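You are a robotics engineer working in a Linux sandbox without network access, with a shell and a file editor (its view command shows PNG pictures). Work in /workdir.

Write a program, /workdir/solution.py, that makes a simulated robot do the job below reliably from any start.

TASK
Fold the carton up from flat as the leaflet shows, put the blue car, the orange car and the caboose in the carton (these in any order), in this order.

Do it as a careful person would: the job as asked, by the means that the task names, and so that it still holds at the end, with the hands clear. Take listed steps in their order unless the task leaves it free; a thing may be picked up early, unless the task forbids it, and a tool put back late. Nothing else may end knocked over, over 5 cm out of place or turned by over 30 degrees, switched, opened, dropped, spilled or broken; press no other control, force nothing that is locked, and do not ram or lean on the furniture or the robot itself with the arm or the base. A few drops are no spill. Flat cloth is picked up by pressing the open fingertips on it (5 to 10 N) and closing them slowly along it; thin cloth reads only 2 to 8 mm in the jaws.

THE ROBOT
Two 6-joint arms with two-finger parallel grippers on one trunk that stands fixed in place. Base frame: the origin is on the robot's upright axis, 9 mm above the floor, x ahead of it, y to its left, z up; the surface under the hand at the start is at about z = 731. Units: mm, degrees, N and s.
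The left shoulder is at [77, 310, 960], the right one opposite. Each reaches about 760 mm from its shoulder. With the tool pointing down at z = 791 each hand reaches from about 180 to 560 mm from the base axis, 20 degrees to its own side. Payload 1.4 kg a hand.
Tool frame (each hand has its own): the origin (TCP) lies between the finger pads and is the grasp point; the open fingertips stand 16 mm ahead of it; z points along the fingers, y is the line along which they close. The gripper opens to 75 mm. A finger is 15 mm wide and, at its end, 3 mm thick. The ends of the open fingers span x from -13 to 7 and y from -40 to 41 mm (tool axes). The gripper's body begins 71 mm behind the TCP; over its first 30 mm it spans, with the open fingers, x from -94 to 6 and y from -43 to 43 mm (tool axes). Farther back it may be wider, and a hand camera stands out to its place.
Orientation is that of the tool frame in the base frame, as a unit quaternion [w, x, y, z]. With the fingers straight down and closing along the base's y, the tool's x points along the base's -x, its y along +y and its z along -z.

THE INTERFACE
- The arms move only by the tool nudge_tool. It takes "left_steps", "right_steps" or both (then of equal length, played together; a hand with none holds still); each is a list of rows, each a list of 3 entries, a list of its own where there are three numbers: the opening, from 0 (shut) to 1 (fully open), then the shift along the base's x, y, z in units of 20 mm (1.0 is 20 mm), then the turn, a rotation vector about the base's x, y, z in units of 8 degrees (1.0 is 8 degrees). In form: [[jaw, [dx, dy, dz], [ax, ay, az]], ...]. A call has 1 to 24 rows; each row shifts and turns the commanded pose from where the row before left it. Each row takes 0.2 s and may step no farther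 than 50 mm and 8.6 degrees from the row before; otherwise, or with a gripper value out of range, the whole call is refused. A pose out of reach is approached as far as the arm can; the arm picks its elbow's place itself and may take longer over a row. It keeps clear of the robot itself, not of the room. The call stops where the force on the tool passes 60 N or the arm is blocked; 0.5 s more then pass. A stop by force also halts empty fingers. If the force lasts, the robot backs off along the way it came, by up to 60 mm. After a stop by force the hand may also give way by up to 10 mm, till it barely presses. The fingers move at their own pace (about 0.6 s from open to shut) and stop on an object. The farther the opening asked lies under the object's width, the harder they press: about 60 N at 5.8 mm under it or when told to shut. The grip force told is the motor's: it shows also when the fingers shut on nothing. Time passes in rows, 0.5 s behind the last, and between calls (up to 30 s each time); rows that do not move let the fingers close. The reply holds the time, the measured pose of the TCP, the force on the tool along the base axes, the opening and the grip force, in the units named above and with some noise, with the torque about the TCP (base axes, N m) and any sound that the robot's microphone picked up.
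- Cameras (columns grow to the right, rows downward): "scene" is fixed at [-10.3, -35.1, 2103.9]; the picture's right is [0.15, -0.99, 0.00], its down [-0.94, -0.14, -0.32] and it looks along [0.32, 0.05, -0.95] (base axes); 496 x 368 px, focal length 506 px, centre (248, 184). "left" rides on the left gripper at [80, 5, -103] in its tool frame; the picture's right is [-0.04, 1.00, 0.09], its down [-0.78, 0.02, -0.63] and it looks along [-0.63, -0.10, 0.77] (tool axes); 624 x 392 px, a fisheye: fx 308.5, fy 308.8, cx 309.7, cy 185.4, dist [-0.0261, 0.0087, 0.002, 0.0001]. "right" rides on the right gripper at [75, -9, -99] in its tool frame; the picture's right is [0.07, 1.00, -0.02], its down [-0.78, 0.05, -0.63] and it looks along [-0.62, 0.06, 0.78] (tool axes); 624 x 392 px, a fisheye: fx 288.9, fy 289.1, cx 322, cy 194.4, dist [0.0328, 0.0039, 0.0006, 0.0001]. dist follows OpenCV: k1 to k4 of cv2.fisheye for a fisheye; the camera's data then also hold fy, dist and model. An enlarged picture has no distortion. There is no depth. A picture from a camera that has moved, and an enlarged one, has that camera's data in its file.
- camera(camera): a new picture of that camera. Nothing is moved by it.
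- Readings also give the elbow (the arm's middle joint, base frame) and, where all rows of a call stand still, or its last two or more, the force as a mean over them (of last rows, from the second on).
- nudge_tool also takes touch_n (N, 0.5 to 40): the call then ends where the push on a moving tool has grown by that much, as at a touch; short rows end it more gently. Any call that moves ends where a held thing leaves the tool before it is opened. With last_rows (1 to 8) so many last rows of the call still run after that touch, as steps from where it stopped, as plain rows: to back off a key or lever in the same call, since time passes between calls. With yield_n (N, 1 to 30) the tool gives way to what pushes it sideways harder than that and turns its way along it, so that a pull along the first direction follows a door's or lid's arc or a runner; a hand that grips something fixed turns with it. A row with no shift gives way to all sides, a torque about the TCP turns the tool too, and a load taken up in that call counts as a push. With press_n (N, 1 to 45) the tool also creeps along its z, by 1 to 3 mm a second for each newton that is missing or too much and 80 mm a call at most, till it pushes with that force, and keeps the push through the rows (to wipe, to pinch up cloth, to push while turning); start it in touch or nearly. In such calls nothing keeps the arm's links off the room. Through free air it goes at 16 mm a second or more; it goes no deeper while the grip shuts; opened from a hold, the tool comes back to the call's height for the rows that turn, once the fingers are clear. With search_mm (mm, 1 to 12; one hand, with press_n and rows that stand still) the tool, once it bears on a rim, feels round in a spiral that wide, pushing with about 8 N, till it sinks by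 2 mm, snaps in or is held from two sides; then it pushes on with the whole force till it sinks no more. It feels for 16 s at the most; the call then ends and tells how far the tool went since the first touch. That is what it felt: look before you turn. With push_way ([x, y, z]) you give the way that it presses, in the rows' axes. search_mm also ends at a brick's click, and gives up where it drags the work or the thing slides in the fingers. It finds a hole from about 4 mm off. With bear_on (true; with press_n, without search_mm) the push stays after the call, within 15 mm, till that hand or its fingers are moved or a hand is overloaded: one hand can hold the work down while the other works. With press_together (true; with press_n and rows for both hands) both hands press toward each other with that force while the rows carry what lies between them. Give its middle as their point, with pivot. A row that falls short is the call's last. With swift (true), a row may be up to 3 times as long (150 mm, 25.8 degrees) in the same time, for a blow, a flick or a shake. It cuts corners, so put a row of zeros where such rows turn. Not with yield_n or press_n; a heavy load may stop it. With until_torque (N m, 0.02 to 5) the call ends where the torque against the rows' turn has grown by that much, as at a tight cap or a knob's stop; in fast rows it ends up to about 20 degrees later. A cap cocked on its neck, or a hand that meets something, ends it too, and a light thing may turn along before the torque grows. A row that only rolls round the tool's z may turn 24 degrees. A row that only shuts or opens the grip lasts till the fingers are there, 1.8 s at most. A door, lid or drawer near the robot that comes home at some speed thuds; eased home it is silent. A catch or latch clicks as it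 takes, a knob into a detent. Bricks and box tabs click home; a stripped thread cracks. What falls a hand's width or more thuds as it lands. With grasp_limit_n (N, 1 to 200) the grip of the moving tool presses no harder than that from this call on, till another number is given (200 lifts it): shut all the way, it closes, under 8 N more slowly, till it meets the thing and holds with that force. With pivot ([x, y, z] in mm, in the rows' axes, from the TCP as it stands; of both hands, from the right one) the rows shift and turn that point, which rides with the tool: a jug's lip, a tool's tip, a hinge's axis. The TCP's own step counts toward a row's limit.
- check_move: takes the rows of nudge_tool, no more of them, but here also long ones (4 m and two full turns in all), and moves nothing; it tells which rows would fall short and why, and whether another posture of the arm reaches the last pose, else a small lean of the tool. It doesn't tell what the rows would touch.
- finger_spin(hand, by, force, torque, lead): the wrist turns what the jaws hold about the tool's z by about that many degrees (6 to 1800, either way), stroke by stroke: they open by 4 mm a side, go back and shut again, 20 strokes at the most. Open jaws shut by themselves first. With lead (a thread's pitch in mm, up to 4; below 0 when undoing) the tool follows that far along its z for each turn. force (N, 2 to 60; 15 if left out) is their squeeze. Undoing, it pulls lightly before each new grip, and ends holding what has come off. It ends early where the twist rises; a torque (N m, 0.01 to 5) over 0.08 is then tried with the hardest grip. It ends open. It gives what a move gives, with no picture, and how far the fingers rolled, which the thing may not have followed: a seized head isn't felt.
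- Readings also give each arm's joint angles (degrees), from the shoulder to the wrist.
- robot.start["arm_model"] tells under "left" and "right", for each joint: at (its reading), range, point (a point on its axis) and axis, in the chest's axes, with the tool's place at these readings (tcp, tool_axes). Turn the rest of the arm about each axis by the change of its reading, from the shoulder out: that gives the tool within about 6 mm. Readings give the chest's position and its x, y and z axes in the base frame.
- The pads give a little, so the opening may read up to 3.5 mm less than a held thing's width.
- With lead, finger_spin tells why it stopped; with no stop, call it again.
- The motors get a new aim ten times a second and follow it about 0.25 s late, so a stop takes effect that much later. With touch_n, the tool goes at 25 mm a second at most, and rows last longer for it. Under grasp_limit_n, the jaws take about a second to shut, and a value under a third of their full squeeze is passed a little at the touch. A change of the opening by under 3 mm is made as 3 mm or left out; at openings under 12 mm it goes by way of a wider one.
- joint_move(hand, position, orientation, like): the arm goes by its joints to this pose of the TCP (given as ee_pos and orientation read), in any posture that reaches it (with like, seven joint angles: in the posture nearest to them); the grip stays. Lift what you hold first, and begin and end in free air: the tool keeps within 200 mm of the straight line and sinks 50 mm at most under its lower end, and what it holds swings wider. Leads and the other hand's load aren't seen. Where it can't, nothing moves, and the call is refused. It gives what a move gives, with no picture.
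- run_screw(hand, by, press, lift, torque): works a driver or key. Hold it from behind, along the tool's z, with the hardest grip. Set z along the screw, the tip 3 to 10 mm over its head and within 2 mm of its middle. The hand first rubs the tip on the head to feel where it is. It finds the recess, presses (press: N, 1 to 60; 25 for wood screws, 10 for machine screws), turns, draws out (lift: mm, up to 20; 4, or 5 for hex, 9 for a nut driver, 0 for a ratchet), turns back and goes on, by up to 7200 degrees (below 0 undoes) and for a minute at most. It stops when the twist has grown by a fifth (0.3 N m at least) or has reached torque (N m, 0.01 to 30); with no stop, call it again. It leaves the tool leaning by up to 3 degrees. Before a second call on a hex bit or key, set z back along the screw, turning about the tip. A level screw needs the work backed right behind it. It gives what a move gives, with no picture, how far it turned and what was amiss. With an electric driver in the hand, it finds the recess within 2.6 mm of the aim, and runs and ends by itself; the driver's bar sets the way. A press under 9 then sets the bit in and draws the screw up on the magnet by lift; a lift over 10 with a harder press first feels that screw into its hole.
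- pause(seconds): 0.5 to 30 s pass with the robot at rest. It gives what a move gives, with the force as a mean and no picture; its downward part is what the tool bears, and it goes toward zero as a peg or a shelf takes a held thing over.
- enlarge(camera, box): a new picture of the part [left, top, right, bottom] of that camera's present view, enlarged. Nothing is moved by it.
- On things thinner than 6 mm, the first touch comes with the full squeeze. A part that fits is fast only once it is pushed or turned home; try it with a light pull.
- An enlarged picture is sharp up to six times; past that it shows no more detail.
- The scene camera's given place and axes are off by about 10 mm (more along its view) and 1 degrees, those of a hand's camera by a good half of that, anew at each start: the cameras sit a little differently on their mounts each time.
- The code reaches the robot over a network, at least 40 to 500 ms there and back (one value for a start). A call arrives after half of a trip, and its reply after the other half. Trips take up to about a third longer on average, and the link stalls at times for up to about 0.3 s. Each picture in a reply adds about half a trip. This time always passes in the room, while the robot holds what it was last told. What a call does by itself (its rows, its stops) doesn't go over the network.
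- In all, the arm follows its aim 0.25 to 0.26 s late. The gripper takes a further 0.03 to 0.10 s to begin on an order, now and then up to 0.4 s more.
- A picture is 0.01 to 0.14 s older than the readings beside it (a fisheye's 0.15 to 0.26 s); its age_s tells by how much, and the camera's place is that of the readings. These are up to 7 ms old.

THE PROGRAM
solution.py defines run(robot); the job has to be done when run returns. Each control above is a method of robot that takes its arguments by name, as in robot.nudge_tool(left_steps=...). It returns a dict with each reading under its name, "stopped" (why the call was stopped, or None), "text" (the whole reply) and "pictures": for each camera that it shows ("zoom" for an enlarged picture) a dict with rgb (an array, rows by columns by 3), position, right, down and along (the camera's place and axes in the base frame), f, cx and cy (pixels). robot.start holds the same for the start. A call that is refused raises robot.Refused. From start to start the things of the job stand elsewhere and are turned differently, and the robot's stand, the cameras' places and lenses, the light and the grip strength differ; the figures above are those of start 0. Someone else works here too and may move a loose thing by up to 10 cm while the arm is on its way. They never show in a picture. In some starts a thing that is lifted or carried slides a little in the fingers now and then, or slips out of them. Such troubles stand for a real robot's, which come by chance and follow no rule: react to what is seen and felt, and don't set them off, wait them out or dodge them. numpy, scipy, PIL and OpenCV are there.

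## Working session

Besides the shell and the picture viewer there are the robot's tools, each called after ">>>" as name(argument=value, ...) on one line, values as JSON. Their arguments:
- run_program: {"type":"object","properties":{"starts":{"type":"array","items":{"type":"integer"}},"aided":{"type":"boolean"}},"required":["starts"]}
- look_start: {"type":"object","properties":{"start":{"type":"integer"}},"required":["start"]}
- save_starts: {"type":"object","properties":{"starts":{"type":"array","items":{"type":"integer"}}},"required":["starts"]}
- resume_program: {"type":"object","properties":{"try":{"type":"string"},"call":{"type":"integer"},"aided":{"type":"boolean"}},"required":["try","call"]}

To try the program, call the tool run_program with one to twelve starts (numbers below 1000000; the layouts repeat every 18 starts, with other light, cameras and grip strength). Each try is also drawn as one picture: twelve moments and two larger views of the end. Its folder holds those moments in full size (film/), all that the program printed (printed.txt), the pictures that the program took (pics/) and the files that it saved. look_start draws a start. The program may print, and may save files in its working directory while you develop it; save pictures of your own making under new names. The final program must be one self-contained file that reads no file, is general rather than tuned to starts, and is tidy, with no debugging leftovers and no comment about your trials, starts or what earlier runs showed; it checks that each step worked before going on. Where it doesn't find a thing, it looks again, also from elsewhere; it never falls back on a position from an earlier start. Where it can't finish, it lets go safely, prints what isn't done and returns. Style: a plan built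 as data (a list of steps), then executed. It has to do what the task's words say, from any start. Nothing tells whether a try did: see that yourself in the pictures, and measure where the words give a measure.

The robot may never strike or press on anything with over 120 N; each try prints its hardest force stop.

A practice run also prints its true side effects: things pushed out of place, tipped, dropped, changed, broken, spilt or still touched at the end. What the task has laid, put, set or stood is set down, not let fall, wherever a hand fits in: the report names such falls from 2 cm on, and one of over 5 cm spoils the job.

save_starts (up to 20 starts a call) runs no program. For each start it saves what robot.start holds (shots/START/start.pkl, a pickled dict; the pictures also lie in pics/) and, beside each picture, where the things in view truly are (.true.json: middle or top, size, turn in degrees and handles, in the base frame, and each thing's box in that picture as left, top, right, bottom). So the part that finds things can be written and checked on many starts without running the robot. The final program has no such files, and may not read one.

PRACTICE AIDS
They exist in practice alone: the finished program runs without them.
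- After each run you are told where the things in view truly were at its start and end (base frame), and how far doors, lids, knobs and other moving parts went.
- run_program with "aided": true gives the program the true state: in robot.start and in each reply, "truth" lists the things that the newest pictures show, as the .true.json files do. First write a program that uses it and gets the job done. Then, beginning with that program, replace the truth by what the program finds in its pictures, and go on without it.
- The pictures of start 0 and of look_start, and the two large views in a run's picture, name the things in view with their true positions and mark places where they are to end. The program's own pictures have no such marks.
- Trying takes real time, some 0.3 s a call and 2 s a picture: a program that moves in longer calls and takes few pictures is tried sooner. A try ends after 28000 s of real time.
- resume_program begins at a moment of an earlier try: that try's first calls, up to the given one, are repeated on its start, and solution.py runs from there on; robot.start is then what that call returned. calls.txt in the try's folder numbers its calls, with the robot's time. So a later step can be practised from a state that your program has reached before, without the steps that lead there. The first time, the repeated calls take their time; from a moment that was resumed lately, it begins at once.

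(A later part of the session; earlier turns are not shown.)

```bash
cd /workdir && cat src/20_arm.py src/80_job.py
```

```text
# ---------------------------------------------------------------- the arms

SHOULDER = vec(60, 300, 960)
SHOULDER_OFFSET = 20.0
LINKS = vec(264.0, 252.24, 74.0)
ELBOW_CRANK = np.radians(13.76)
WRIST_TO_TCP = vec(44.0, 0, 166.3)
JOINT_LOW = np.radians([-140, -80, 26, -87, -85, -116])
JOINT_HIGH = np.radians([140, 115, 165, 87, 85, 116])
JOINT_STIFFNESS = vec(350, 350, 350, 17, 14, 11.5) * 1000
FULL_JAW = 75.0
TIP = vec(1.5, 0, 16)

# Balls (x, y, z, radius) that fill the hand, in the tool's frame; a finger's y counts from its pad.
FINGER_BALLS = np.array([
    (1.5, 0, 12, 5), (1, 0, 3, 6), (-9, 0, 1, 5), (0, 2, -10, 7), (-18, 1, -12, 6),
    (-3, 6, -26, 10), (-30, 3, -26, 8), (-6, 10, -46, 14), (-46, 6, -46, 14)], float)
FINGER_CORNERS = np.array([
    (7, 0, 16), (7, 3, 16), (-4, 0, 16), (-4, 3, 16), (7, 7, -6), (-26, 4, -6), (7, 23, -44), (-64, 0, -44),
    (7, 23, -71), (7, 0, -71), (-85, 0, -71)], float)
FINGER_RIDGES = vec(((7, 3, 16), (7, 10, -20)), ((-4, 3, 16), (-40, 4, -20)))
PALM_CORNERS = np.array(list(product((-94, 6), (-50, 0, 50), (-62, -90))), float)
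HAND_BALLS = np.array([
    (-16, 22, -78, 24), (-16, -22, -78, 24), (-72, 22, -78, 24), (-72, -22, -78, 24),
    (-44, 0, -115, 32), (-44, 0, -165, 36), (87, 0, -116, 20), (55, 0, -112, 9), (22, 0, -108, 9)], float)


def axis_turns(axis, angles):
    """Rotation matrices about the x, y or z axis (0, 1, 2) for an array of radians."""
    a, b = (axis + 1) % 3, (axis + 2) % 3
    result = np.zeros(np.shape(angles) + (3, 3))
    result[..., axis, axis] = 1
    result[..., a, a] = result[..., b, b] = np.cos(angles)
    result[..., b, a], result[..., a, b] = np.sin(angles), -np.sin(angles)
    return result


def forward(joints, side):
    """Tool poses, and a point and the axis of each joint, for joint vectors."""
    heading = axis_turns(2, joints[..., 0])
    outward, across = heading[..., 0], heading[..., 1]
    pitch = np.cumsum(joints[..., 1:4], -1) - (0, ELBOW_CRANK, 0)
    points = [SHOULDER * (1, side, 1) + 0 * outward]
    points.append(points[0] + SHOULDER_OFFSET * outward)
    for k, length in enumerate(LINKS):
        angle = pitch[..., k, None]
        points.append(points[-1] + length * (np.sin(angle) * outward + np.cos(angle) * Z))
    wrist = heading @ axis_turns(1, pitch[..., 2])
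    tool = wrist @ axis_turns(0, joints[..., 4]) @ axis_turns(2, joints[..., 5])
    axes = [heading[..., 2], across, across, across, wrist[..., 0], tool[..., 2]]
    pose = pose_of(points[-1] + tool @ WRIST_TO_TCP, tool)
    return pose, np.stack(points + points[-1:], -2), np.stack(axes, -2)


def inverse(poses, side):
    """Joint vectors for tool poses; beyond the reach the elbow comes out straight."""
    tool = poses[..., :3, :3]
    wrist = poses[..., :3, 3] - tool @ WRIST_TO_TCP - SHOULDER * (1, side, 1)
    heading = np.arctan2(wrist[..., 1], wrist[..., 0])
    local = axis_turns(2, -heading) @ tool
    pitch = np.arctan2(local[..., 0, 2], local[..., 2, 2]) % (2 * np.pi)
    swing = -np.arcsin(np.clip(local[..., 1, 2], -1, 1))
    roll = np.arctan2(local[..., 1, 0], local[..., 1, 1])
    out = norm(wrist[..., :2]) - SHOULDER_OFFSET - LINKS[2] * np.sin(pitch)
    up = wrist[..., 2] - LINKS[2] * np.cos(pitch)
    upper, fore = LINKS[:2]
    bend = np.arccos(np.clip((out**2 + up**2 - upper**2 - fore**2) / (2 * upper * fore), -1, 1))
    lift = np.arctan2(out, up) - np.arctan2(fore * np.sin(bend), upper + fore * np.cos(bend))
    elbow = bend + ELBOW_CRANK
    return np.stack([heading, lift, elbow, pitch - lift - elbow, swing, roll], -1)


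def arm_balls(joints, jaws, side):
    """Centres (poses x balls x 3) and radii of balls that fill fingers, hand and forearm."""
    poses, points, axes = forward(joints, side)
    balls = np.vstack([FINGER_BALLS, FINGER_BALLS * (1, -1, 1, 1), HAND_BALLS])
    slide = np.repeat([0.5, -0.5, 0], [len(FINGER_BALLS)] * 2 + [len(HAND_BALLS)])
    local = balls[:, :3] + np.multiply.outer(np.outer(jaws, slide), Y)
    hand = local @ poses[:, :3, :3].transpose(0, 2, 1) + poses[:, None, :3, 3]
    elbow, wrist = points[:, 2], points[:, 3]
    motor = 0.85 * points[:, 4] + 0.15 * wrist - 68 * axes[:, 4]
    arm = [motor] + [wrist + share * (elbow - wrist) for share in np.linspace(0, 1, 6)]
    return np.concatenate([hand, np.stack(arm, 1)], 1), np.r_[balls[:, 3], 40, 51, 36, 33, 33, 36, 58]


# A waypoint: the tool's true pose, its opening, and the force and torque that it is to exert there.
Way = namedtuple("Way", "pose jaw wrench", defaults=[np.zeros(6)])


def way(frame, point, rotation, jaw, at=TIP, force=(0, 0, 0)):
    """Puts the tool's point `at` on a point, pushing there with a force; all in the given frame."""
    bare = Way(frame @ pose_of(point - rotation @ at, rotation), jaw)
    return pushing(bare, at, frame[:3, :3] @ force)


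def pushing(waypoint, at, force):
    lever = waypoint.pose[:3, :3] @ at
    return waypoint._replace(wrench=waypoint.wrench + np.r_[force, np.cross(lever, force)])


def shifted(waypoint, shift):
    return Way(pose_of(waypoint.pose[:3, 3] + shift, waypoint.pose[:3, :3]), waypoint.jaw)


class Hand:
    """One arm: what it reads, what it was told, and how its readings differ from the truth."""

    JOINTS, MOUNT, BASE, SAG = slice(0, 6), slice(6, 12), slice(12, 18), 18
    USUAL_ERRORS = np.r_[np.zeros(18), 2.0]
    ERROR_SPREAD = vec(1, 1.2, 2, 2.5, 2.5, 3.5, 6, 6, 6, 0.7, 0.7, 0.7, 7, 7, 7, 0.7, 1, 0.5, 1.5)

    def __init__(self, name, side, reply):
        self.name, self.side = name, side
        self.errors = self.USUAL_ERRORS.copy()
        self.load = None
        self.wariness = 0.0
        self.cast = PLAIN_CAST
        self.read(reply)
        self.command, self.jaw = self.reading, min(self.width, FULL_JAW)
        self.goal = self.here

    def read(self, reply):
        w, x, y, z = reply[self.name + "_orientation"]
        self.reading = pose_of(vec(*reply[self.name + "_ee_pos"]), Rotation.from_quat([x, y, z, w]).as_matrix())
        self.joints = inverse(self.reading, self.side)
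        self.width = reply[self.name + "_gripper_width"]
        self.squeeze = reply[self.name + "_finger_force"]
        self.force = vec(*reply[self.name + "_wrist_force"])

    def joint_errors(self, joints, errors):
        result = np.zeros_like(joints) + errors[self.JOINTS]
        pitch = np.cumsum(joints[..., 1:4], -1)[..., 1:] - (ELBOW_CRANK, 0)
        result[..., 2] += errors[self.SAG] * (np.sin(pitch) @ LINKS[1:] - 240) / 300
        return np.radians(result)

    def true_pose(self, joints, errors=None):
        errors = self.errors if errors is None else errors
        return nudged(forward(joints + self.joint_errors(joints, errors), self.side)[0], errors[self.BASE])

    def camera_pose(self, view, errors=None):
        errors = self.errors if errors is None else errors
        return self.true_pose(view.joints, errors) @ nudged(view.mount, errors[self.MOUNT])

    @property
    def pose(self):
        return self.true_pose(self.joints)

    @property
    def here(self):
        return Way(self.pose, self.jaw)

    def balls(self):
        """Balls that fill the whole arm as it stands."""
        joints = inverse(self.pose, self.side)
        centres, radii = arm_balls(joints[None], [self.width], self.side)
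        upper_arm = np.linspace(*forward(joints, self.side)[1][1:3], 5)
        return np.vstack([centres[0], upper_arm]), np.r_[radii, [45] * 5]

    def solve(self, ways):
        """Joint readings at the waypoints, and the commands that make the soft joints push as asked."""
        poses, base = np.array([w.pose for w in ways]), self.errors[self.BASE]
        joints = inverse(pose_of(poses[:, :3, 3] - base[:3], turn(-base[3:]) @ poses[:, :3, :3]), self.side)
        joints -= self.joint_errors(joints, self.errors)
        tools, points, axes = forward(joints, self.side)
        wrench = np.array([w.wrench for w in ways])[:, None]
        torque = np.cross(tools[:, None, :3, 3] - points, wrench[..., :3]) + wrench[..., 3:]
        return joints, joints + (torque * axes).sum(-1) / JOINT_STIFFNESS

    def postures(self, ways):
        """The joints at the waypoints as read, as commanded and as they truly stand."""
        return *self.solve(ways), inverse(np.array([w.pose for w in ways]), self.side)


class Rig:
    """The robot: turns waypoints into rows of nudge_tool and takes pictures."""

    ROWS_PER_CALL = 24

    def __init__(self, robot):
        self.robot = robot
        self.left, self.right = Hand("left", 1, robot.start), Hand("right", -1, robot.start)
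        self.hands = [self.left, self.right]
        self.clicks = 0

    def call(self, control, **arguments):
        try:
            return getattr(self.robot, control)(**arguments)
        except self.robot.Refused as refusal:
            raise Trouble("the robot refuses: %s" % refusal) from None

    def other(self, hand):
        return self.right if hand is self.left else self.left

    def rows(self, paths, step, swing):
        """Rows for hands that pass their waypoints together, the waypoint of each row, and the last commands."""
        poses = {hand: [hand.command, *forward(hand.solve(ways)[1], hand.side)[0]] for hand, ways in paths.items()}
        rows, aims = {hand: [] for hand in paths}, []
        for k in range(min(map(len, paths.values()))):
            changes = {hand: change_between(*poses[hand][k:k + 2]) for hand in paths}
            count = int(max(max(norm(c[:3]) / step, norm(c[3:]) / swing) for c in changes.values())) + 1
            aims += [k] * count
            for hand, change in changes.items():
                jaw = float(np.clip(paths[hand][k].jaw / FULL_JAW, 0, 1))
                rows[hand] += [[jaw, (change[:3] / count / 20).tolist(), (change[3:] / count / 8).tolist()]] * count
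        return rows, aims, {hand: poses[hand][-1] for hand in paths}

    def allows(self, hand, ways):
        """Asks the robot whether the hand could pass the waypoints without meeting the robot itself."""
        rows = self.rows({hand: ways[::-1][::len(ways) // self.ROWS_PER_CALL + 1][::-1]}, np.inf, np.inf)[0][hand]
        return "fall short" not in self.call("check_move", **{hand.name + "_steps": rows})["text"]

    def play(self, paths, step=40.0, swing=8.0, **options):
        """Moves through the waypoints, at most step mm and swing degrees in a row."""
        rows, aims, ends = self.rows(paths, step, swing)
        for first in range(0, len(aims), self.ROWS_PER_CALL):
            batch = {hand: hand_rows[first:first + self.ROWS_PER_CALL] for hand, hand_rows in rows.items()}
            reply = self.call("nudge_tool", **{hand.name + "_steps": batch[hand] for hand in batch}, **options)
            self.clicks += reply["text"].count("click")
            for hand in self.hands:
                hand.read(reply)
            for hand in batch:
                hand.jaw = batch[hand][-1][0] * FULL_JAW
            if reply["stopped"] or "out of reach" in reply["text"]:
                return self.pick_up_after(reply, paths, aims[first:], dict(options, step=step, swing=swing))
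        for hand, end in ends.items():
            hand.command, hand.goal = end, paths[hand][-1]

    def pick_up_after(self, reply, paths, aims, options):
        """A stop lets both arms go slack. If it was only card slipping off a pad, the move goes on."""
        for hand in self.hands:
            hand.command = hand.reading
        slipped = re.search(r"row (\d+).*left the tool", reply["text"])
        if not slipped or any(hand.load for hand in paths):
            for hand in self.hands:
                hand.goal = hand.here
                hand.wariness += 6 * (hand.name + " hand out of reach" in reply["text"])
            raise Trouble(reply["stopped"] or "a pose was out of reach")
        passed = aims[min(int(slipped[1]), len(aims) - 1)]
        count = min(map(len, paths.values()))
        self.play({hand: paths.get(hand, [hand.goal] * count)[passed:] for hand in self.hands}, **options)

    def move(self, hand, *ways, **options):
        self.play({hand: ways}, **options)

    def settle(self, hand, goal, tolerance=1.5):
        """In free air: takes out what the soft joints have left of the way to the goal."""
        for _ in range(3):
            hand.command = hand.reading
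            if norm(change_between(hand.pose, goal.pose) * (1, 1, 0.5, 1, 1, 0.5)) < tolerance:
                break
            self.move(hand, goal, goal, step=10)

    def hand_view(self, hand):
        view = View(self.call("camera", camera=hand.name)["pictures"][hand.name])
        view.hand, view.joints, view.mount = hand, hand.joints, np.linalg.inv(hand.reading) @ view.told
        view.pose, view.cast = hand.camera_pose(view), hand.cast
        for sign in (1, -1):
            view.hide(carry(hand.pose, (FINGER_CORNERS + hand.width / 2 * Y) * (1, sign, 1)), 12)
        view.hide(carry(hand.pose, PALM_CORNERS), 12)
        view.hide_balls(*self.other(hand).balls())
        return view

    def scene_view(self):
        view = View(self.call("camera", camera="scene")["pictures"]["scene"])
        for hand in self.hands:
            view.hide_balls(*hand.balls())
        return view


# ---------------------------------------------------------------- the job

# A step treats each of its parts in any order. Progress tells how far a part is (1 is done),
# prospects how hard it would be where the carton lies, and act has one go at it.
Step = namedtuple("Step", "text parts progress prospects act urgency", defaults=[lambda part: 0])
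MOST_GOES, MOST_SETBACKS = 80, 8


class Job:
    """Holds the plan, and works through it with a look at the work after each go."""

    def __init__(self, robot):
        self.rig, self.space = Rig(robot), Space(TABLE_MIDDLE, TABLE_MIDDLE)
        self.mover = Mover(self.rig, self.space)
        self.eyes = Eyes(self.rig, self.space, self.mover)
        self.folder = folder = Folder(self.rig, self.space, self.mover, self.eyes)
        self.packer = packer = Packer(self.rig, self.space, self.mover, self.eyes, folder)
        self.done, self.setbacks = set(), Counter()
        self.plan = [
            Step("clear the flat carton of cars", list(MODELS), self.car_clear, lambda name: [NO_EFFORT], packer.set_aside),
            Step("raise the front and the back wall", WALLS, self.wall_up, folder.moves.wall_raisings, folder.raise_wall),
            Step("fold the four ears in", EARS, self.ear_in, folder.moves.ear_sweeps, folder.tuck_ear),
            Step("raise the side walls", OUTERS, self.side_up, folder.moves.side_sweeps, folder.raise_side),
            Step("roll the side walls over till their tabs click", INNERS, folder.lockedness, folder.lockings, folder.lock_side,
                 self.uncurled),
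            Step("put the cars in the carton", list(MODELS), self.car_packed, packer.prospects, packer.pack, packer.urgency),
        ]

    def car_clear(self, name):
        """A car that stands over the card's edge would be tipped by the folding."""
        space = self.space
        untouched = max(map(space.folds.get, WALLS)) < FLAT and not self.setbacks[name]
        return not (untouched and name in space.cars and beside(space.cars[name], space.card()).min() < 4)

    def has_rolled_side(self):
        return any(self.space.folds[inner] > CURLED for inner in INNERS)

    def wall_up(self, wall):
        return self.space.folds[wall] / 50 + self.has_rolled_side()

    def ear_in(self, ear):
        return self.space.folds[ear] / (74 - 4 * self.setbacks[ear]) + self.has_rolled_side()

    def side_up(self, outer):
        return max(self.space.folds[panel] for panel in side_flap(outer)) / 18

    def uncurled(self, inner):
        """A flap that has sprung back curled is best left till the other side holds the walls upright."""
        return self.space.folds[inner] < CURLED or is_rolled(inner, self.space.folds)

    def car_packed(self, name):
        gently = name in self.packer.set_down or self.setbacks[name] > 2
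        return (name in self.space.packed()) * (1 if gently else 0.05)

    def open_parts(self, step):
        """The parts that aren't done; one that was done has to fall back clearly to be taken up again."""
        for part in step.parts:
            if step.progress(part) >= 1:
                self.done.add(part)
            elif step.progress(part) < 0.75:
                self.done.discard(part)
        return [part for part in step.parts if part not in self.done]

    def make_room(self, step, part, effort):
        """Slides the carton to where the part is easier to get at; if nothing else helps, a car is set aside for that."""
        haul = self.folder.moves.better_place(step.prospects, part, effort)
        if not haul and effort == np.inf and (name := self.packer.hindrance()):
            self.packer.set_aside(name)
            self.eyes.look_over()
            haul = self.folder.moves.better_place(step.prospects, part, effort)
        if haul:
            self.folder.shift_carton(haul)
            self.eyes.look_over()

    def have_a_go(self, step, parts):
        """Treats the easiest of the parts, and looks whether that has brought it on."""
        moves, self.space.restlessness = self.folder.moves, 0
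        efforts = {part: moves.effort(step.prospects, part) for part in parts}
        part = min(parts, key=lambda part: min(efforts[part], 90) + 50 * self.setbacks[part] - 95 * step.urgency(part))
        before, effort = step.progress(part), efforts[part] + 10 * self.setbacks[part]
        DBG5(self, part, efforts)
        try:
            if effort > EASY:
                self.make_room(step, part, effort)
            self.space.restlessness = 12 * self.setbacks[part]
            step.act(part)
        except Trouble as trouble:
            print("While trying to %s: %s" % (step.text, trouble))
            self.mover.back_off()
        self.space.restlessness = 0
        self.eyes.look_over()
        if step.progress(part) < min(1, before + 0.08):
            self.setbacks[part] += 1
        else:
            self.rig.left.wariness = self.rig.right.wariness = 0.0

    def execute(self):
        for _ in range(MOST_GOES):
            step = next(filter(self.open_parts, self.plan), None)
            parts = step and [part for part in self.open_parts(step) if self.setbacks[part] < MOST_SETBACKS]
            if not parts:
                return
            self.have_a_go(step, parts)

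    def finish(self):
        """Takes the hands away and tells what isn't done."""
        self.mover.back_off()
        for hand in self.rig.hands:
            with suppress(Trouble):
                self.mover.withdraw(hand)
        for step in filter(self.open_parts, self.plan):
            print("Not done: %s (%d of %d left)" % (step.text, len(self.open_parts(step)), len(step.parts)))


def run(robot):
    job = Job(robot)
    try:
        job.eyes.survey()
        job.execute()
    except Trouble as trouble:
        print("Can't go on: %s" % trouble)
    job.finish()
```

```bash
cd /workdir && sed -n 240,305p src/70_folding.py; cat src/75_packing.py
```

```text
            ways = closing_up(frame, y, yaw, lean)
            options.append(Option(abs(lean) / 2 + abs(y) / 5, hand, [shifted(ways[0], 65 * Z), *ways]))
        return self.with_pin(self.space.rank(options, self.space.standing(whole_side(inner)), enough=8), [])

    def presses(self, inner):
        """The ends of the shut fingers lie across the top of a side wall."""
        frame, options = self.space.carton @ facing(inner), []
        for hand, y, yaw, askew, lean, tilt in product(
                self.rig.hands, (-40, 0, 40), (0, 180), (-40, -20, 0, 20, 40), range(-30, 31, 10), (-10, 0, 10)):
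            on_top = way(frame, vec(-INSIDE[1] - 2, y, WALL_HEIGHT + 4), across_crease(yaw + askew, lean, tilt), 0)
            cost = abs(askew) / 5 + abs(lean) / 4 + abs(tilt) + abs(y) / 20
            options.append(Option(cost, hand, [shifted(on_top, 30 * Z), on_top, pushing(on_top, TIP, -HOLD_FORCE * Z)]))
        return [best(self.space.rank(options, self.space.standing(whole_side(inner))))]

    def in_the_way(self, moving, without=()):
        return np.vstack([self.space.standing(without)] + [carry(self.space.carton, points) for points in moving])

    def pins(self, hand, moving):
        """The shut fingers press the floor down, clear of the card that is to move."""
        options = []
        for x, y, yaw, ahead, left in product(
                (-40, -15, 15, 40), (-25, 0, 25, 50, 75), (-60, -30, 0, 30, 60), (-10, 0, 12, 24, 36), (0, 12, 24, 36)):
            rotation = downward(yaw, ahead, -hand.side * left)
            pressed = way(self.space.carton, vec(x, hand.side * y, CARD), rotation, 0, force=-HOLD_FORCE * Z)
            options.append(Option(np.hypot(ahead, left) / 2 + np.hypot(x, y) / 10 + abs(yaw) / 30, hand, [pressed]))
        return [option._replace(ways=[shifted(option.ways[0], rise * Z) for rise in (12, 0)] + option.ways)
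                for option in self.space.rank(options, self.in_the_way(moving), enough=10)]

    def clamps(self, hand, walls, moving=()):
        """The fingers close round one of the walls, which sets it upright, and press the floor down at its foot."""
        ranked, yielding = [], [panel for inner in INNERS if self.space.folds[inner] < CURLED for panel in side_flap(inner)]
        for wall in walls:
            frame, start, options = self.space.carton @ facing(wall), min(self.space.folds[wall], UPRIGHT), []
            stages = [(30 * cos(start), z, 68) for z in (80, 11)]
            stages += [(36 * cos(angle), 11 + 50 * (sin(angle) - sin(start)), 5 + 56 * cos(angle))
                       for angle in np.linspace(start, 90, 4)] + [(0, 12, 5), (0, CARD, 5)]
            for y, yaw, lean in product(range(-75, 76, 15), (90, -90), range(-40, 41, 10)):
                rotation = across_crease(yaw, lean)
                ways = [way(frame, vec(-WALL_HINGE - out, y, z), rotation, jaw, pad(rotation, 0, 1)) for out, z, jaw in stages]
                options.append(Option(abs(lean) / 2 + abs(y) / 20, hand, ways + [pushing(ways[-1], TIP, -22 * Z)], wall))
            ranked += self.space.rank(options, self.in_the_way(moving, [wall] + yielding), enough=10)
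        return ranked

    def haul(self, place, grips):
        """The best of the grips on a wall that can take the carton to the place."""
        options = []
        for grip in grips:
            held = np.linalg.inv(self.space.carton) @ shifted(grip.ways[-3], 5 * Z).pose
            path = [Way(pose @ held, 0) for pose in poses_between(self.space.carton, place, 5)]
            free = path[-1]._replace(jaw=grip.ways[0].jaw)
            options.append(Option(grip.cost, grip.hand, path + [free, shifted(free, 65 * Z)], grip))
        return best(self.space.rank(options))

    def places(self):
        """Places on the board to which the carton can slide past the cars, those that suit both arms first."""
        space, options = self.space, []
        rim, corners, outside = rim_points(space.folds, space.folds), flat_corners(FLOOR), space.without(space.packed()).cars
        rim = np.vstack([rim, *product((-40, 0, 40), (-225, -200, 200, 225), [CARD])])

        def room(pose):
            return np.min([beside(car, carry(pose, rim)) for car in outside.values()], initial=60)

        least = min(room(space.carton) - 2, 12)
        for x, y, yaw in product(range(-60, 61, 15), range(-160, 161, 20), range(-24, 25, 6)):
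            pose = level_pose(*carry(space.board, vec(x, y, 0))[:2], space.carton[2, 3], yaw)
            on_board = np.abs(within(space.board, carry(pose, corners))[:, 0]).max() < BOARD_HALF[0]
# ---------------------------------------------------------------- packing

CAR_GRIP = 14.0
CARRY_HEIGHT = 88.0
LET_GO = 7.0


def waist(name, car):
    """Where the middle between the fingertips belongs on a car, in its own frame, and its width there."""
    foot, model = -car.size[2] / 2, MODELS[name]
    if car.roll:
        return vec(0, -np.sign(car.roll) * WHEELS / 2, foot + 11), car.size[1] - WHEELS
    return vec(0, 0, foot + model.eaves * car.size[0] / model.size[0] - 14), car.size[1]


def finger_backs(name, car, height, opening):
    """Points on the outside of both fingers, so high over the car's foot, when they are open by so much more than its width."""
    middle, width = waist(name, car)
    thickness = np.interp(height - car.size[2] / 2 - middle[2], (0, 22, 60), (3, 7, 23))
    return carry(car.pose, middle + np.outer((1, -1), ((width + opening) / 2 + thickness) * Y))


class Packer:
    """Puts the cars into the carton side by side, along its length."""

    def __init__(self, rig, space, mover, eyes, folder):
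        self.rig, self.space, self.mover, self.eyes, self.folder = rig, space, mover, eyes, folder
        self.set_down = set()

    def lane(self, name, x, yaw):
        """The car as it would stand in the carton, so far behind the middle."""
        car = self.space.cars[name]
        return car._replace(pose=self.space.carton @ level_pose(x, 0, CARD + car.size[2] / 2, yaw))

    def berths(self, name):
        """Places for a car that leave the fingers room: by a wall while more cars are to come, else in the widest gap."""
        space, found = self.space, []
        neighbours = [space.cars[other] for other in space.packed() if other != name]
        for side, yaw in product((1, -1), (90, -90)):
            options = []
            for x in range(0, 56):
                placed = self.lane(name, side * x, yaw)
                outline = footprint(placed._replace(size=placed.size + 12))
                high, low = (np.vstack([outline, finger_backs(name, placed, *at)]) for at in ((WALL_HEIGHT - 4, 0), (44, LET_GO)))
                by_wall = INSIDE[0] - np.abs(within(space.carton, high)[:, 0]).max()
                room = min([by_wall] + [beside(other, outline if other.roll else low).min() for other in neighbours])
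                waste = by_wall if len(neighbours) < len(MODELS) - 1 else -room
                options.append(Option(waste + 5 * max(0, -room), None, None, placed.pose))
            found.append(best(options))
        return [berth.choice for berth in found if berth.cost < best(found).cost + 2]

    def sidings(self, name):
        """Places for a car across its own end of the board, clear of the carton and of the other cars; the farthest first."""
        space, car = self.space, self.space.cars[name]
        side = np.sign(within(space.board, car.pose[:3, 3])[1])
        taken = np.vstack([space.card(), *map(footprint, space.without([name]).cars.values())])
        poses = [space.board @ level_pose(x, side * (BOARD_HALF[1] + beyond), car.size[2] / 2 - BOARD_THICKNESS * (beyond > 0), yaw)
                 for beyond, x, yaw in product((40, -30, -85), (-90, 0, 90, 115), (0, 180)) if beyond > 0 or x <= 90]
        return [pose for pose in poses if beside(Car(pose, car.size + (30, 50, 0)), taken).min() > 0]

    def grips(self, name):
        """The jaws close across the car's middle; each option also tells how the car then sits in the hand."""
        space, car, options = self.space, self.space.cars[name], []
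        middle, width = waist(name, car)
        for hand, yaw, lean, tilt, spare in product(self.rig.hands, (0, 180), range(-30, 31, 10), (0, 10, -10, 20, -20), (30, 20, 12)):
            square = turn(Y, lean) @ downward(yaw)
            grip = way(car.pose, middle, turn(X, tilt) @ square, min(width + spare, FULL_JAW))
            load = car._replace(pose=np.linalg.inv(way(np.eye(4), middle, square, 0).pose))
            hover = shifted(grip, car.pose[:3, :3] @ turn(X, tilt) @ (62 * Z))
            lifted = shifted(grip, CARRY_HEIGHT * Z)._replace(jaw=0)
            options.append(Option(abs(lean) / 4 + abs(tilt) + (30 - spare) / 2, hand, [hover, grip, lifted], load))
        return space.without([name]).rank(options, space.standing(), enough=10)

    def transfer(self, name, berths):
        """The best way down into one of the berths, the earlier the better, with the grip on the car that allows it."""
        space, options = self.space, []
        for grip, (rank, berth) in product(self.grips(name), enumerate(berths)):
            low = Way(berth @ np.linalg.inv(grip.choice.pose), 0)
            off_wall = -np.clip(within(space.carton, berth[:3, 3])[0] / 8, -6, 6) * space.carton[:3, 0]
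            ways = [shifted(low, rise * Z + off_wall) for rise in (CARRY_HEIGHT, 22)] + [low]
            options.append(Option(grip.cost + rank, grip.hand, ways, grip))
        return best(space.without([name, *space.packed()]).rank(options))

    def prospects(self, name):
        """How hard a car is to pack; while the carton is empty and easy to move, how hard the hardest car is."""
        cars = self.space.cars
        if self.space.packed():
            return [self.transfer(name, self.berths(name)) if name in cars else NO_EFFORT]
        each = [self.transfer(other, [self.lane(other, 0, yaw).pose for yaw in (90, -90)]) for other in cars if self.grips(other)]
        return [max(each, key=cost_of, default=NO_EFFORT)]

    def urgency(self, name):
        """A car that has fallen into the carton comes first, then one on its side, which needs a berth by a wall."""
        return 2 * (name in self.space.packed()) + (name in self.space.cars and self.space.cars[name].roll != 0)

    def holds_car(self, hand, name):
        return bool(hand.load) and abs(hand.width - waist(name, hand.load)[1]) < 14

    def pick_up(self, name, grip, later):
        """Takes the car as the hand sees it from right above; gives the waypoints that would put it back."""
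        rig, hand = self.rig, grip.hand
        self.mover.travel(hand, grip.ways + later)
        correction = self.eyes.apparent_car(hand, name).pose @ np.linalg.inv(self.space.cars[name].pose)
        hover, low, lifted = (w._replace(pose=correction @ w.pose) for w in grip.ways)
        rig.settle(hand, hover)
        rig.move(hand, low, low, step=8, touch_n=25)
        rig.settle(hand, low)
        DBG('at car', hand, self.space.cars[name].pose, 0, low)
        rig.move(hand, low, *[low._replace(jaw=0)] * 8, grasp_limit_n=CAR_GRIP)
        DBG('grip', hand, self.space.cars[name].pose, 0, low)
        hand.load = grip.choice
        del self.space.cars[name]
        return [lifted, *(shifted(low, rise * Z)._replace(jaw=0) for rise in (22, 0))]

    def release(self, name, hand):
        """Notes that the hand no longer has the car, which is taken to lie under it."""
        pose, size = hand.pose @ hand.load.pose, hand.load.size
        self.space.cars[name] = hand.load._replace(pose=level_pose(*pose[:2, 3], self.space.carton[2, 3] + CARD + size[2] / 2, yaw_of(pose)))
        hand.load = None

    def put_down(self, name, hand, above, near, low):
        """Lowers the car till its wheels bear and opens the jaws a little; a dip frees a roof's edge that clings to a pad."""
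        try:
            if not self.holds_car(hand, name):
                raise Trouble("the %s isn't in the fingers" % name)
            self.rig.move(hand, near, shifted(low, 10 * Z), step=8)
            DBG('near', hand, self.space.carton, 0, low)
            self.rig.move(hand, *[shifted(low, -3 * Z)] * 2, step=4)
            DBG('low', hand, self.space.carton, 0, low)
        finally:
            self.release(name, hand)
        free = hand.goal._replace(jaw=hand.width + LET_GO)
        self.rig.move(hand, *[shifted(free, rise * Z) for rise in (0, 0, -3, -6, -9, -9, 30)], above._replace(jaw=free.jaw), step=10)
        DBG('up', hand, self.space.carton, 0, above)

    def move_car(self, name, places, arrive):
        """Carries a car to one of the places that a function gives for it; if that fails, it goes back."""
        self.eyes.locate_car(name)
        descent = self.transfer(name, places(name))
        hand, way_back = descent.hand, self.pick_up(name, descent.choice, descent.ways)
        try:
            if self.holds_car(hand, name):
                self.rig.move(hand, way_back[0], step=12)
            if self.holds_car(hand, name):
                descent = arrive(descent)
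        except Trouble:
            with suppress(Trouble):
                self.mover.travel(hand, way_back)
            self.put_down(name, hand, *way_back)
            raise
        self.put_down(name, hand, *descent.ways)

    def pack(self, name):
        self.set_down.discard(name)
        self.move_car(name, self.berths, self.folder.arrive)
        self.set_down.add(name)

    def set_aside(self, name):
        self.move_car(name, self.sidings, lambda descent: self.mover.travel(descent.hand, descent.ways) or descent)

    def hindrance(self):
        """The car that most keeps the carton from sliding to a good place, if there is one and it can go elsewhere."""
        def cost_without(*names):
            return min(map(cost_of, Moves(self.rig, self.space.without(names)).places()), default=np.inf)

        movable = [name for name in self.space.without(self.space.packed()).cars if self.sidings(name)]
        name = min(movable, key=cost_without, default=None)
        return name if name and cost_without(name) < cost_without() - 1 else None
```

```bash
cd /workdir && cat src/50_space.py; cat dev/dbg.py dev/t1.py; cat tools/brief.sh tools/lg.sh tools/ld.py tools/clean.py
```

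```text
# ---------------------------------------------------------------- room to move

BEAM = vec(-200, -440, 0), vec(165, 440, 861)
TRUNK = vec(-200, -190, 0), vec(70, 190, 2000)
FINGER_COUNT = 2 * len(FINGER_BALLS)
HAND_COUNT = FINGER_COUNT + len(HAND_BALLS)
HEADROOM = 65.0


class Space:
    """What is known of the things on the table, and how much room they leave the arms."""

    def __init__(self, carton, board):
        self.carton, self.board = carton, board
        self.folds = {panel: 0.0 for panel in WALLS + EARS + OUTERS + INNERS}
        self.cars = {}
        self.random, self.restlessness = np.random.default_rng(0), 0.0

    def without(self, names):
        """The same space with these cars left out."""
        rest = copy(self)
        rest.cars = {name: car for name, car in self.cars.items() if name not in names}
        return rest

    def packed(self):
        """The names of the cars that lie within the carton's walls."""
        return [name for name, car in self.cars.items() if (np.abs(within(self.carton, car.pose[:3, 3])[:2]) < INSIDE).all()]

    def move_carton(self, pose):
        """The carton now lies at this pose, and what is in it has gone along."""
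        change = pose @ np.linalg.inv(self.carton)
        self.cars.update({name: self.cars[name]._replace(pose=change @ self.cars[name].pose) for name in self.packed()})
        self.carton = pose

    def card(self):
        """Points on the rims of all panels."""
        return carry(self.carton, rim_points(PANELS, self.folds))

    def standing(self, without=()):
        """Points on the rims of the panels that have left the mat."""
        points = rim_points([panel for panel in self.folds if panel not in without], self.folds)
        return carry(self.carton, points[points[:, 2] > 20])

    def margins(self, hand, ways, card=()):
        """The mm left before a joint's end, the robot's body, the room, each car (halved) and the card, at each waypoint."""
        jaws = [w.jaw for w in ways]
        gaps = []
        for posture in hand.postures(ways)[1:]:
            centres, radii = arm_balls(posture, jaws, hand.side)
            gaps.append(np.degrees(np.minimum(posture - JOINT_LOW, JOINT_HIGH - posture)) * (3, 3, 1, 3, 3, 3))
            gaps += [box_distance(centres, *box) - radii for box in (BEAM, TRUNK)]
        for side in (1, -1):
            gaps.append((norm(centres - SHOULDER * (1, side, 1)) - radii - 75)[:, :HAND_COUNT + 2])
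        gaps = [gap - hand.wariness for gap in gaps]
        x, y, z = np.moveaxis(within(self.board, centres), -1, 0)
        leaflet = np.maximum(np.maximum((178 - x) * cos(30) + z * sin(30), z - 285), np.abs(y) - 270)
        gaps += [leaflet - radii, 545 - np.abs(y) - radii, (z - radii - 5)[:, FINGER_COUNT:]]
        for car in self.cars.values():
            gaps.append((box_distance(within(car.pose, centres), -car.size / 2, car.size / 2) - radii) / 2)
        if len(card):
            nearest = cdist(centres[:, :HAND_COUNT].reshape(-1, 3), card).min(1)
            gaps.append(nearest.reshape(len(ways), -1) - radii[:HAND_COUNT])
        return np.array([gap.min(1) for gap in gaps])

    def rank(self, options, card=(), enough=15.0):
        """The options that have room, best first: their cost grows as the room gets tight."""
        ranked = []
        for hand in {option.hand for option in options}:
            own = [option for option in options if option.hand is hand]
            margins = self.margins(hand, [w for option in own for w in option.ways], card).min(0)
            least = np.minimum.reduceat(margins, np.cumsum([0] + [len(option.ways) for option in own[:-1]]))
            extras = 40 * np.maximum(0, 1 - least / enough)**2 + self.random.uniform(0, self.restlessness, len(own))
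            ranked += [option._replace(cost=option.cost + extra) for option, extra, room in zip(own, extras, least) if room > 0]
        return sorted(ranked, key=lambda option: option.cost)

    def raised(self, hand, low):
        """Waypoints at travelling height over the given one, drawn aside as far as the reach needs; best first."""
        top = max([self.board[2, 3] + 60, *self.standing()[:, 2]])
        rise = max(0.0, top + HEADROOM + 30 * bool(hand.load) - low.pose[2, 3])
        inward = unit((SHOULDER * (1, hand.side, 1) - low.pose[:3, 3]) * (1, 1, 0))
        options = []
        for pull, away, tip in product((0, 20, -20, 45, -45, 80, 120), (0, 50), (0, 10, 20, 35)):
            shift = rise * Z + pull * inward + away * hand.side * Y
            pose = nudged(low.pose, np.r_[shift, tip * np.cross(Z, inward)])
            options.append(Option(abs(pull) / 2 + away / 6 + tip, hand, [Way(pose, low.jaw)]))
        return [option.ways[0] for option in self.rank(options)]


# One way of doing a thing: what speaks against it, who does it, its waypoints, and what else was chosen.
Option = namedtuple("Option", "cost hand ways choice", defaults=[None])
NO_EFFORT = Option(0, None, None)


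def cost_of(option):
    return option.cost


def best(options):
    if not options:
        raise NoRoom("the hands have no room for it")
    return min(options, key=cost_of)


def swept(hand, ways):
    """Balls that fill the arm at these waypoints, where it is commanded to be and where it is."""
    centres, radii = arm_balls(np.vstack(hand.postures(ways)[1:]), [w.jaw for w in ways] * 2, hand.side)
    return centres.reshape(2, -1, 3), np.tile(radii + hand.wariness / 2, len(ways))


def ball_gaps(first, second):
    """The room to spare between each ball of one arm and the other arm."""
    return np.min([(cdist(a, b) - second[1]).min(1) for a, b in zip(first[0], second[0])], 0) - first[1] - 12


def gap_between(first, second):
    return ball_gaps(first, second).min()


def joint_path(hand, first, last):
    """Waypoints along the straight line between two postures."""
    ends = hand.solve([first, last])[0]
    count = int(np.degrees(np.abs(ends[1] - ends[0]).max()) / 12) + 2
    return [Way(hand.true_pose(joints), last.jaw) for joints in np.linspace(*ends, count)[1:-1]] + [last]


def line_path(first, last):
    count = int(norm(last.pose[:3, 3] - first.pose[:3, 3]) / 35) + 2
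    return [Way(pose, last.jaw) for pose in poses_between(first.pose, last.pose, count)[1:]]


class Mover:
    """Takes the hands from place to place through free air."""

    def __init__(self, rig, space):
        self.rig, self.space = rig, space

    def routes(self, hand, goal, other=None):
        """Free ways to the goal, the shortest first; they keep clear of the other hand if that is given."""
        space, ends = self.space, [hand.here, goal]
        card, balls = space.standing(), other and swept(other, [other.here])
        tightest = np.minimum(2, space.margins(hand, ends).min(1) - 2)
        closest = other and min(0, gap_between(swept(hand, ends), balls) - 2)

        def free(path, high):
            if (space.margins(hand, path).min(1) < tightest).any() or len(card) and space.margins(hand, high, card)[-1].min() < -3:
                return False
            return not other or gap_between(swept(hand, path), balls) > closest

        direct = line_path(hand.here, goal)
        short = len(direct) < 3 and norm(change_between(hand.pose, goal.pose)[3:]) < 45
        if (short or hand.load) and free(direct, direct):
            yield direct
        detours = [[]] + [[Way(pose_of(vec(x, hand.side * y, 960), downward()), goal.jaw)]
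                          for y, x in product((120, 220, 320), (360, 300))]
        starts, stops = (space.raised(hand, end) or [end] for end in ends)
        for stride, detour in product((1, 7), detours):
            for start, stop in product(starts[::stride][:2], stops[::stride][:2]):
                corners = [start, *detour, stop]
                across = [w for pair in zip(corners, corners[1:]) for w in joint_path(hand, *pair)]
                path = line_path(hand.here, start) + across + line_path(stop, goal)
                if free(path, across):
                    yield path
                    break

    def go(self, hand, goal):
        """Takes the first way to the goal that the robot itself allows; tells whether there was one."""
        if goal.jaw < hand.jaw - 10:
            self.rig.move(hand, hand.goal._replace(jaw=goal.jaw))
        for path in self.routes(hand, goal, self.rig.other(hand)):
            if self.rig.allows(hand, path):
                self.rig.move(hand, *path)
                return True
        return False

    def withdraw(self, hand, balls=None):
        """Takes the hand back to its own side, clear of the given balls; tells whether there was a way."""
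        rests = [Option(abs(y - 340) / 10 + abs(x - 290) / 10, hand, [Way(pose_of(vec(x, hand.side * y, 950), downward()), hand.jaw)])
                 for x, y in product((230, 290, 340), range(180, 501, 40))]
        clear = [rest for rest in self.space.rank(rests) if balls is None or gap_between(swept(hand, rest.ways), balls) > 25]
        return any(self.go(hand, rest.ways[0]) for rest in clear[::3])

    def travel(self, hand, ways, other_stays=False):
        """Goes to the first waypoint, with the other hand clear of the way there and of those that follow."""
        other = self.rig.other(hand)
        for _ in range(4):
            clear = other_stays or gap_between(swept(hand, ways), swept(other, [other.here])) > 20
            if clear and self.go(hand, ways[0]):
                return
            needed = swept(hand, ways + next(self.routes(hand, ways[0]), []))
            if not (not other_stays and self.withdraw(other, needed) or self.withdraw(hand)):
                break
        hand.wariness += 8
        raise Trouble("no free way for the %s hand" % hand.name)

    def back_off(self):
        """Both hands stop pressing, let go and rise clear of the work."""
        low = [hand for hand in self.rig.hands if hand.pose[2, 3] < self.space.board[2, 3] + 110]
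        for rise, opening in ((5, 0), (0, 16), (80, 0)):
            for hand in low:
                jaw = min(hand.width + opening, FULL_JAW) if opening else hand.jaw
                with suppress(Trouble):
                    self.rig.move(hand, *[shifted(hand.here, rise * Z)._replace(jaw=jaw)] * 2, step=15)

import pickle,time,zlib
np.set_printoptions(suppress=True,precision=1,linewidth=200)
class Spy:
    def __init__(s,r): s.r=r; s.start=r.start; s.Refused=r.Refused; s.T={}; s.n=0; s.note(r.start); s.seen=set(); s.pics=[]; s.t=0
    def note(s,r):
        for t in r.get('truth',[]): s.T[t['name']]=t
        s.t=r.get('time_s',0) or getattr(s,'t',0)
    def __getattr__(s,k):
        def f(**kw):
            r=getattr(s.r,k)(**kw); s.note(r); s.n+=1
            if k=='nudge_tool':
                for l in r['text'].split('\n'):
                    if not l.startswith(('time_s','head pan','stops so far','left_','right_','chest','left joints allow','right joints allow','hardest')): print('  !',s.n,l[:170])
            if k=='check_move' and 'fall short' in r['text']:
                G['short']=G.get('short',0)+1
                if G['short'] in (1,2,9,30): print('  !',s.n,'CHECK',len(list(kw.values())[0]),list(kw)[0][0],r['text'][-420:].replace('\n',' '))
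            if k=='nudge_tool': G['short']=0
            if k in('camera','enlarge') and 'space' in G:
                rig,space=G['rig'],G['space']
                pickle.dump(dict(n=s.n,cam=kw['camera'],pic=list(r['pictures'].values())[0],T=s.T,shift=G['shift'],hands=[(h.errors,h.reading,h.width,h.jaw) for h in rig.hands],casts=[h.cast for h in rig.hands],cars={k:tuple(v) for k,v in space.cars.items()},loads=[h.load and tuple(h.load) for h in rig.hands],
                    carton=space.carton,board=space.board,folds={tuple(k):v for k,v in space.folds.items()},tag=G.get('tag')),open('view_%03d.pkl'%s.n,'wb'))
            return r
        return f
G={}
def tpose(t,top=0): return level_pose(*t['centre'][:2],t['foot_top_z'][top],t['yaw']+90)
def tfolds(T=None):
    T=T or G['spy'].T; g=lambda n:T.get('carton '+n,{}).get('now',0); S={1:'left ',-1:'right '}; F={-1:'front ',1:'back '}
    f={p:g(F[p.x]+'wall') for p in WALLS}; f.update({p:g(S[p.y]+F[p.x]+'ear') for p in EARS}); f.update({p:g(S[p.y]+'outer wall') for p in OUTERS})
    f.update({p:g(S[p.y]+'wall top')+g(S[p.y]+'inner wall') for p in INNERS}); return f
def angles():
    T=G['spy'].T; c=T.get('carton')
    now={''.join(w[0] for w in n.split()[1:]):round(t['now']) for n,t in sorted(T.items()) if n.startswith('carton') and 'now' in t}
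    if c: now['c']=(*map(int,c['centre']),int(c['yaw']))
    ang=' '.join('%s=%s'%(k,v) for k,v in now.items() if v!=G.get('now',{}).get(k,0)); G['now']=now
    return ang
_P=print
def print(*a): open('log.txt','a').write(' '.join(map(str,a))+'\n')
def DBG(tag,hand,frame,inner,goal=None):
    R=frame[:3,:3].T@hand.pose[:3,:3]
    p=within(frame,carry(hand.pose,pad(R,hand.width,inner)))
    if goal is not None: p=frame[:3,:3].T@(hand.pose[:3,3]-goal.pose[:3,3])
    if 'hook' in G and tag[0]=='w': G['hook']()
    print(G['spy'].n,tag,hand.name[0],p,'w%.0f g%.0f'%(hand.width,hand.squeeze),'F',(frame[:3,:3].T@hand.force).round().astype(int),'H%.0f'%G['rig'].other(hand).force[2],angles())
def SPLIT(w,n=0): k=G.get('split',99) if not n or G.get('split',99)==99 else n; return [(a,min(len(w),a+k)) for a in range(0,len(w),k)]
def zoom(rig,P,mm=150):
    v=G['scene']; u=v.project(P); h=mm*v.focal[0]/norm(P-v.pose[:3,3])
    rig.robot.enlarge(camera='scene',box=[max(0,u[0]-h*1.35),max(0,u[1]-h),min(496,u[0]+h*1.35),min(368,u[1]+h)])
def tcars(space):
    T=G['spy'].T; d=G['shift']
    for n in('blue car','orange car','caboose'):
        if n in T: space.cars[n]=Car(d@level_pose(*T[n]['centre'],T[n]['yaw']),vec(*T[n]['size']))
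def tcarton(space):
    p=G['shift']@tpose(G['spy'].T['carton']); p[2,3]=space.carton[2,3]; space.carton=p
def save(job):
    rig,space=job.rig,job.space
    pickle.dump(dict(n=G['spy'].n,T=G['spy'].T,hands=[(h.errors,h.command,h.jaw) for h in rig.hands],casts=[h.cast for h in rig.hands],cars={k:tuple(v) for k,v in space.cars.items()},
      deeds={tuple(k):[d.__name__ for d in v] for k,v in job.folder.deeds.items()},clicked=[tuple(p) for p in job.folder.clicked],set_down=job.packer.set_down,carton=space.carton,board=space.board,folds={tuple(k):v for k,v in space.folds.items()},shift=G['shift']),open('state_%d.pkl'%G['spy'].n,'wb'))
def carerr(n,c,rel=None):
    t=G['spy'].T.get(n)
    if not t or 'shift' not in G: return n[:2]+'?'
    tp=G['shift']@level_pose(*t['centre'],t['yaw'])
    if rel is not None: tp=rel@tp
    return '%s[%s y%d r%d L%+d]'%(n[:2],I(within(tp,c.pose[:3,3])),(yaw_of(c.pose)-yaw_of(tp)+90)%180-90,c.roll,c.size[0]-t['size'][0])
def boot(robot,state=None):
    G['spy']=spy=Spy(robot); job=Job(spy); rig,space,eyes=job.rig,job.space,job.eyes; G['t0']=time.time(); G['job']=job
    lo,lc,fc=eyes.look_over,eyes.locate_car,eyes.find_cars
    def look():
        G['tag']='look'; lo(); G['tag']=None; save(job); tf=tfolds(); t=ttrue(); angles()
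        print(spy.n,'t%.0f r%.0f c%.0f'%(spy.t,time.time()-G['t0'],time.process_time()),'LOOK',I(tf.values()),'err',I([space.folds[k]-tf[k] for k in tf]),'|',I(change_between(t,space.carton)[[0,1,5]]),
          *['%s(%s t%d)%s'%(n[:2],I(within(tpose(spy.T['carton']),vec(*spy.T[n]['centre']))),spy.T[n]['tilt'],carerr(n,space.cars[n],space.carton@np.linalg.inv(t))[2:]) for n in space.packed()])
        for n,c in space.cars.items():
            if n not in space.packed() and n in spy.T and norm((c.pose[:3,3]-carry(G['shift'],vec(*spy.T[n]['centre'])))[:2])>14: print('! off',carerr(n,c).replace('[','(').replace(']',')'))
    def locate(n):
        tag=G.get('tag'); G['tag']='car'; lc(n); G['tag']=tag; print(spy.n,'located',carerr(n,space.cars[n]))
    def find(ns):
        if 'shift' not in G:
            d=change_between(tpose(spy.T['carton']),space.carton); G['shift']=space.carton@np.linalg.inv(tpose(spy.T['carton'])); G['rig'],G['space']=rig,space
            print('carton',d,'board',change_between(tpose(spy.T['stock box kit board'],1),space.board)-d)
        tag=G.get('tag'); G['tag']='cars'; fc(ns); G['tag']=tag; print(spy.n,'found',*[carerr(n,c) for n,c in space.cars.items()])
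    eyes.look_over,eyes.locate_car,eyes.find_cars=look,locate,find
    if state:
        s=pickle.loads(state); spy.T={**s['T'],**spy.T}; spy.n+=s['n']; space.carton,space.board,G['shift']=s['carton'],s['board'],s['shift']; space.folds={Panel(*k):v for k,v in s['folds'].items()}
        eyes.folds_seen=dict(space.folds); G['rig'],G['space']=rig,space
        for h,v in zip(rig.hands,s['hands']): h.errors,h.command,h.jaw=v; h.goal=h.here
        if 'casts' in s:
            for h,c in zip(rig.hands,s['casts']): h.cast=c
            space.cars={k:Car(*v) for k,v in s['cars'].items()}; job.folder.clicked={Panel(*p) for p in s['clicked']}; job.packer.set_down=s['set_down']
            job.folder.deeds={p:[getattr(job.folder,d) for d in s.get('deeds',{}).get(tuple(p),['press_home']*(p in job.folder.clicked))] for p in INNERS}
        else:
            tcars(space); job.folder.clicked={p for p in INNERS if space.folds[p]>ROLLED}
            for h in rig.hands:
                v=eyes.lenses[h]; v.pose=h.camera_pose(v); v.take_white(carry(space.carton,vec(*product(range(-50,51,10),range(-70,71,10),[CARD])))); h.cast=v.cast
    else:
        eyes.survey(); save(job)
    return job
def I(v): return ' '.join('%d'%round(x) for x in v)
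def ttrue():
    p=G['shift']@tpose(G['spy'].T['carton']); p[2,3]=G['space'].carton[2,3]; return p
def DBG2(m,hand):
    tip=hand.pose[:3,3]; print(G['spy'].n,'hover %s sh%.2f'%(hand.name[0],m.share()),within(m.carton,tip+m.slips[0][:3])-within(G['space'].carton,tip),m.slips[0][3:])
def DBG3(cs,score,due,new,old):
    n=[k for k,m in MODELS.items() if m is cs.model][0]
    if G.get('tag')!='look' or score<.35*due: print(G['spy'].n,'follow',carerr(n,new),'%.2f of %.0f'%(score/due,due),I(within(old.pose,new.pose[:3,3])))
def DBG4(m,k):
    if k>1 or m.share()<.85: print(G['spy'].n,'match %d sh%.2f'%(k,m.share()))
def DBG5(job,part,efforts):
    print('==',part if isinstance(part,str) else ' '.join(map(str,part)),'%.0f'%efforts[part],'sb%d'%job.setbacks[part])
    if sum(job.setbacks.values())>G.get('most',4): raise Trouble('dev stop')
    G['split']=G.get('splits',{}).get(getattr(part,'kind',0),99)
def run(robot):
    job=boot(robot,globals().get("STATE"))
    try:
        if "STATE" in globals(): job.eyes.look_over()
        job.execute()
    except Trouble as e: print("CAN'T",e)
    job.finish(); print('END',G['spy'].n,G['spy'].t)
#!/bin/bash
for r in "$@"; do echo "# $r"; grep -E "^==|LOOK|While|CAN|Not done|END|!|found|haul" runs/$r/log.txt | grep -v -E "CHECK|held thing left" | sed -E 's/ r[0-9]+ c[0-9]+ LOOK/:/; s/ t[0-9]+:/:/; s/ err( -?[0-6]){10} \|( -?[0-9]+){3}//; s/ +! [0-9]+ heard: click.*/CK/; s/[0-9]+ haul (.).*c=/haul \1/; s/ sb0//; s/While trying to [^:]*:/TROUBLE/; s/( -?[0-2])+$//; s/\[[^]]*\]//g; s/, approached as far as the arm can//; s/ \(1 is at.*//; s/; the commanded.*//;s/: (89|90|91|88) (89|90|91|88) 90 90 90 90 90 90 179 179/: box/' | cut -c1-${W:-130} | awk '/^==|CK|haul|TROUBLE/{printf "%s ",$0; next}{print}' | awk '/^== (ear|wall)[ 0-9-]*: [ 0-9-]*$/{printf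 "%s%s ",substr($2,1,1),$5; next}{print}'; done
#!/bin/bash
# compact log: lg.sh RUN [from-call [to-call]]
awk -v a=${2:-0} -v b=${3:-99999} '$1+0>0{n=$1+0} n>=a&&n<=b' runs/$1/log.txt | grep -vE "hoist|down|follow" | sed 's/ c=(\([0-9]*\), \([0-9-]*\), \([0-9]*\), \([0-9-]*\))/ c\1,\2,\3,\4/; s/\.[0-9]* / /g; s/\.[0-9]*\]/]/g' | tr -s ' ' | cut -c1-${W:-125}
# offline job from a saved state:  exec(open('tools/ld.py').read()); job=load('runs/X/state_N.pkl')
import pickle,sys,numpy as np,glob,re
exec(''.join(open(f).read() for f in sorted(glob.glob('/workdir/src/*.py'))))
np.set_printoptions(suppress=True,precision=0,linewidth=200)
def load(f):
    s=pickle.load(open(f,'rb')); st=pickle.load(open('/workdir/shots/0/start.pkl','rb'))
    class R:
        start=st; Refused=KeyError
        def camera(self,camera): return st
    job=Job(R()); space=job.space
    space.carton,space.board=s['carton'],s['board']; space.folds={Panel(*k):v for k,v in s['folds'].items()}; space.cars={k:Car(*v) for k,v in s['cars'].items()}
    for h,v in zip(job.rig.hands,s['hands']): h.errors,h.command,h.jaw=v; h.reading=h.command; h.joints=inverse(h.reading,h.side); h.goal=h.here
    job.saved=s
    return job
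# builds the final single file without debug hooks
import glob,re
s=''.join(open(f).read() for f in sorted(glob.glob('/workdir/src/*.py')))
s=s.replace('''        for a, b in SPLIT(ways):
            self.rig.play({worker: ways[a:b], hold.hand: counter[a:b]}, step=9, grasp_limit_n=squeeze)
''','''        self.rig.play({worker: ways, hold.hand: counter}, step=9, grasp_limit_n=squeeze)
''')
s=re.sub(r'(?m)^ *DBG\d?\(.*\n','',s)
assert 'DBG' not in s and 'SPLIT' not in s
open('/workdir/solution.py','w').write(s.rstrip()+'\n'); compile(s,'s','exec')
```

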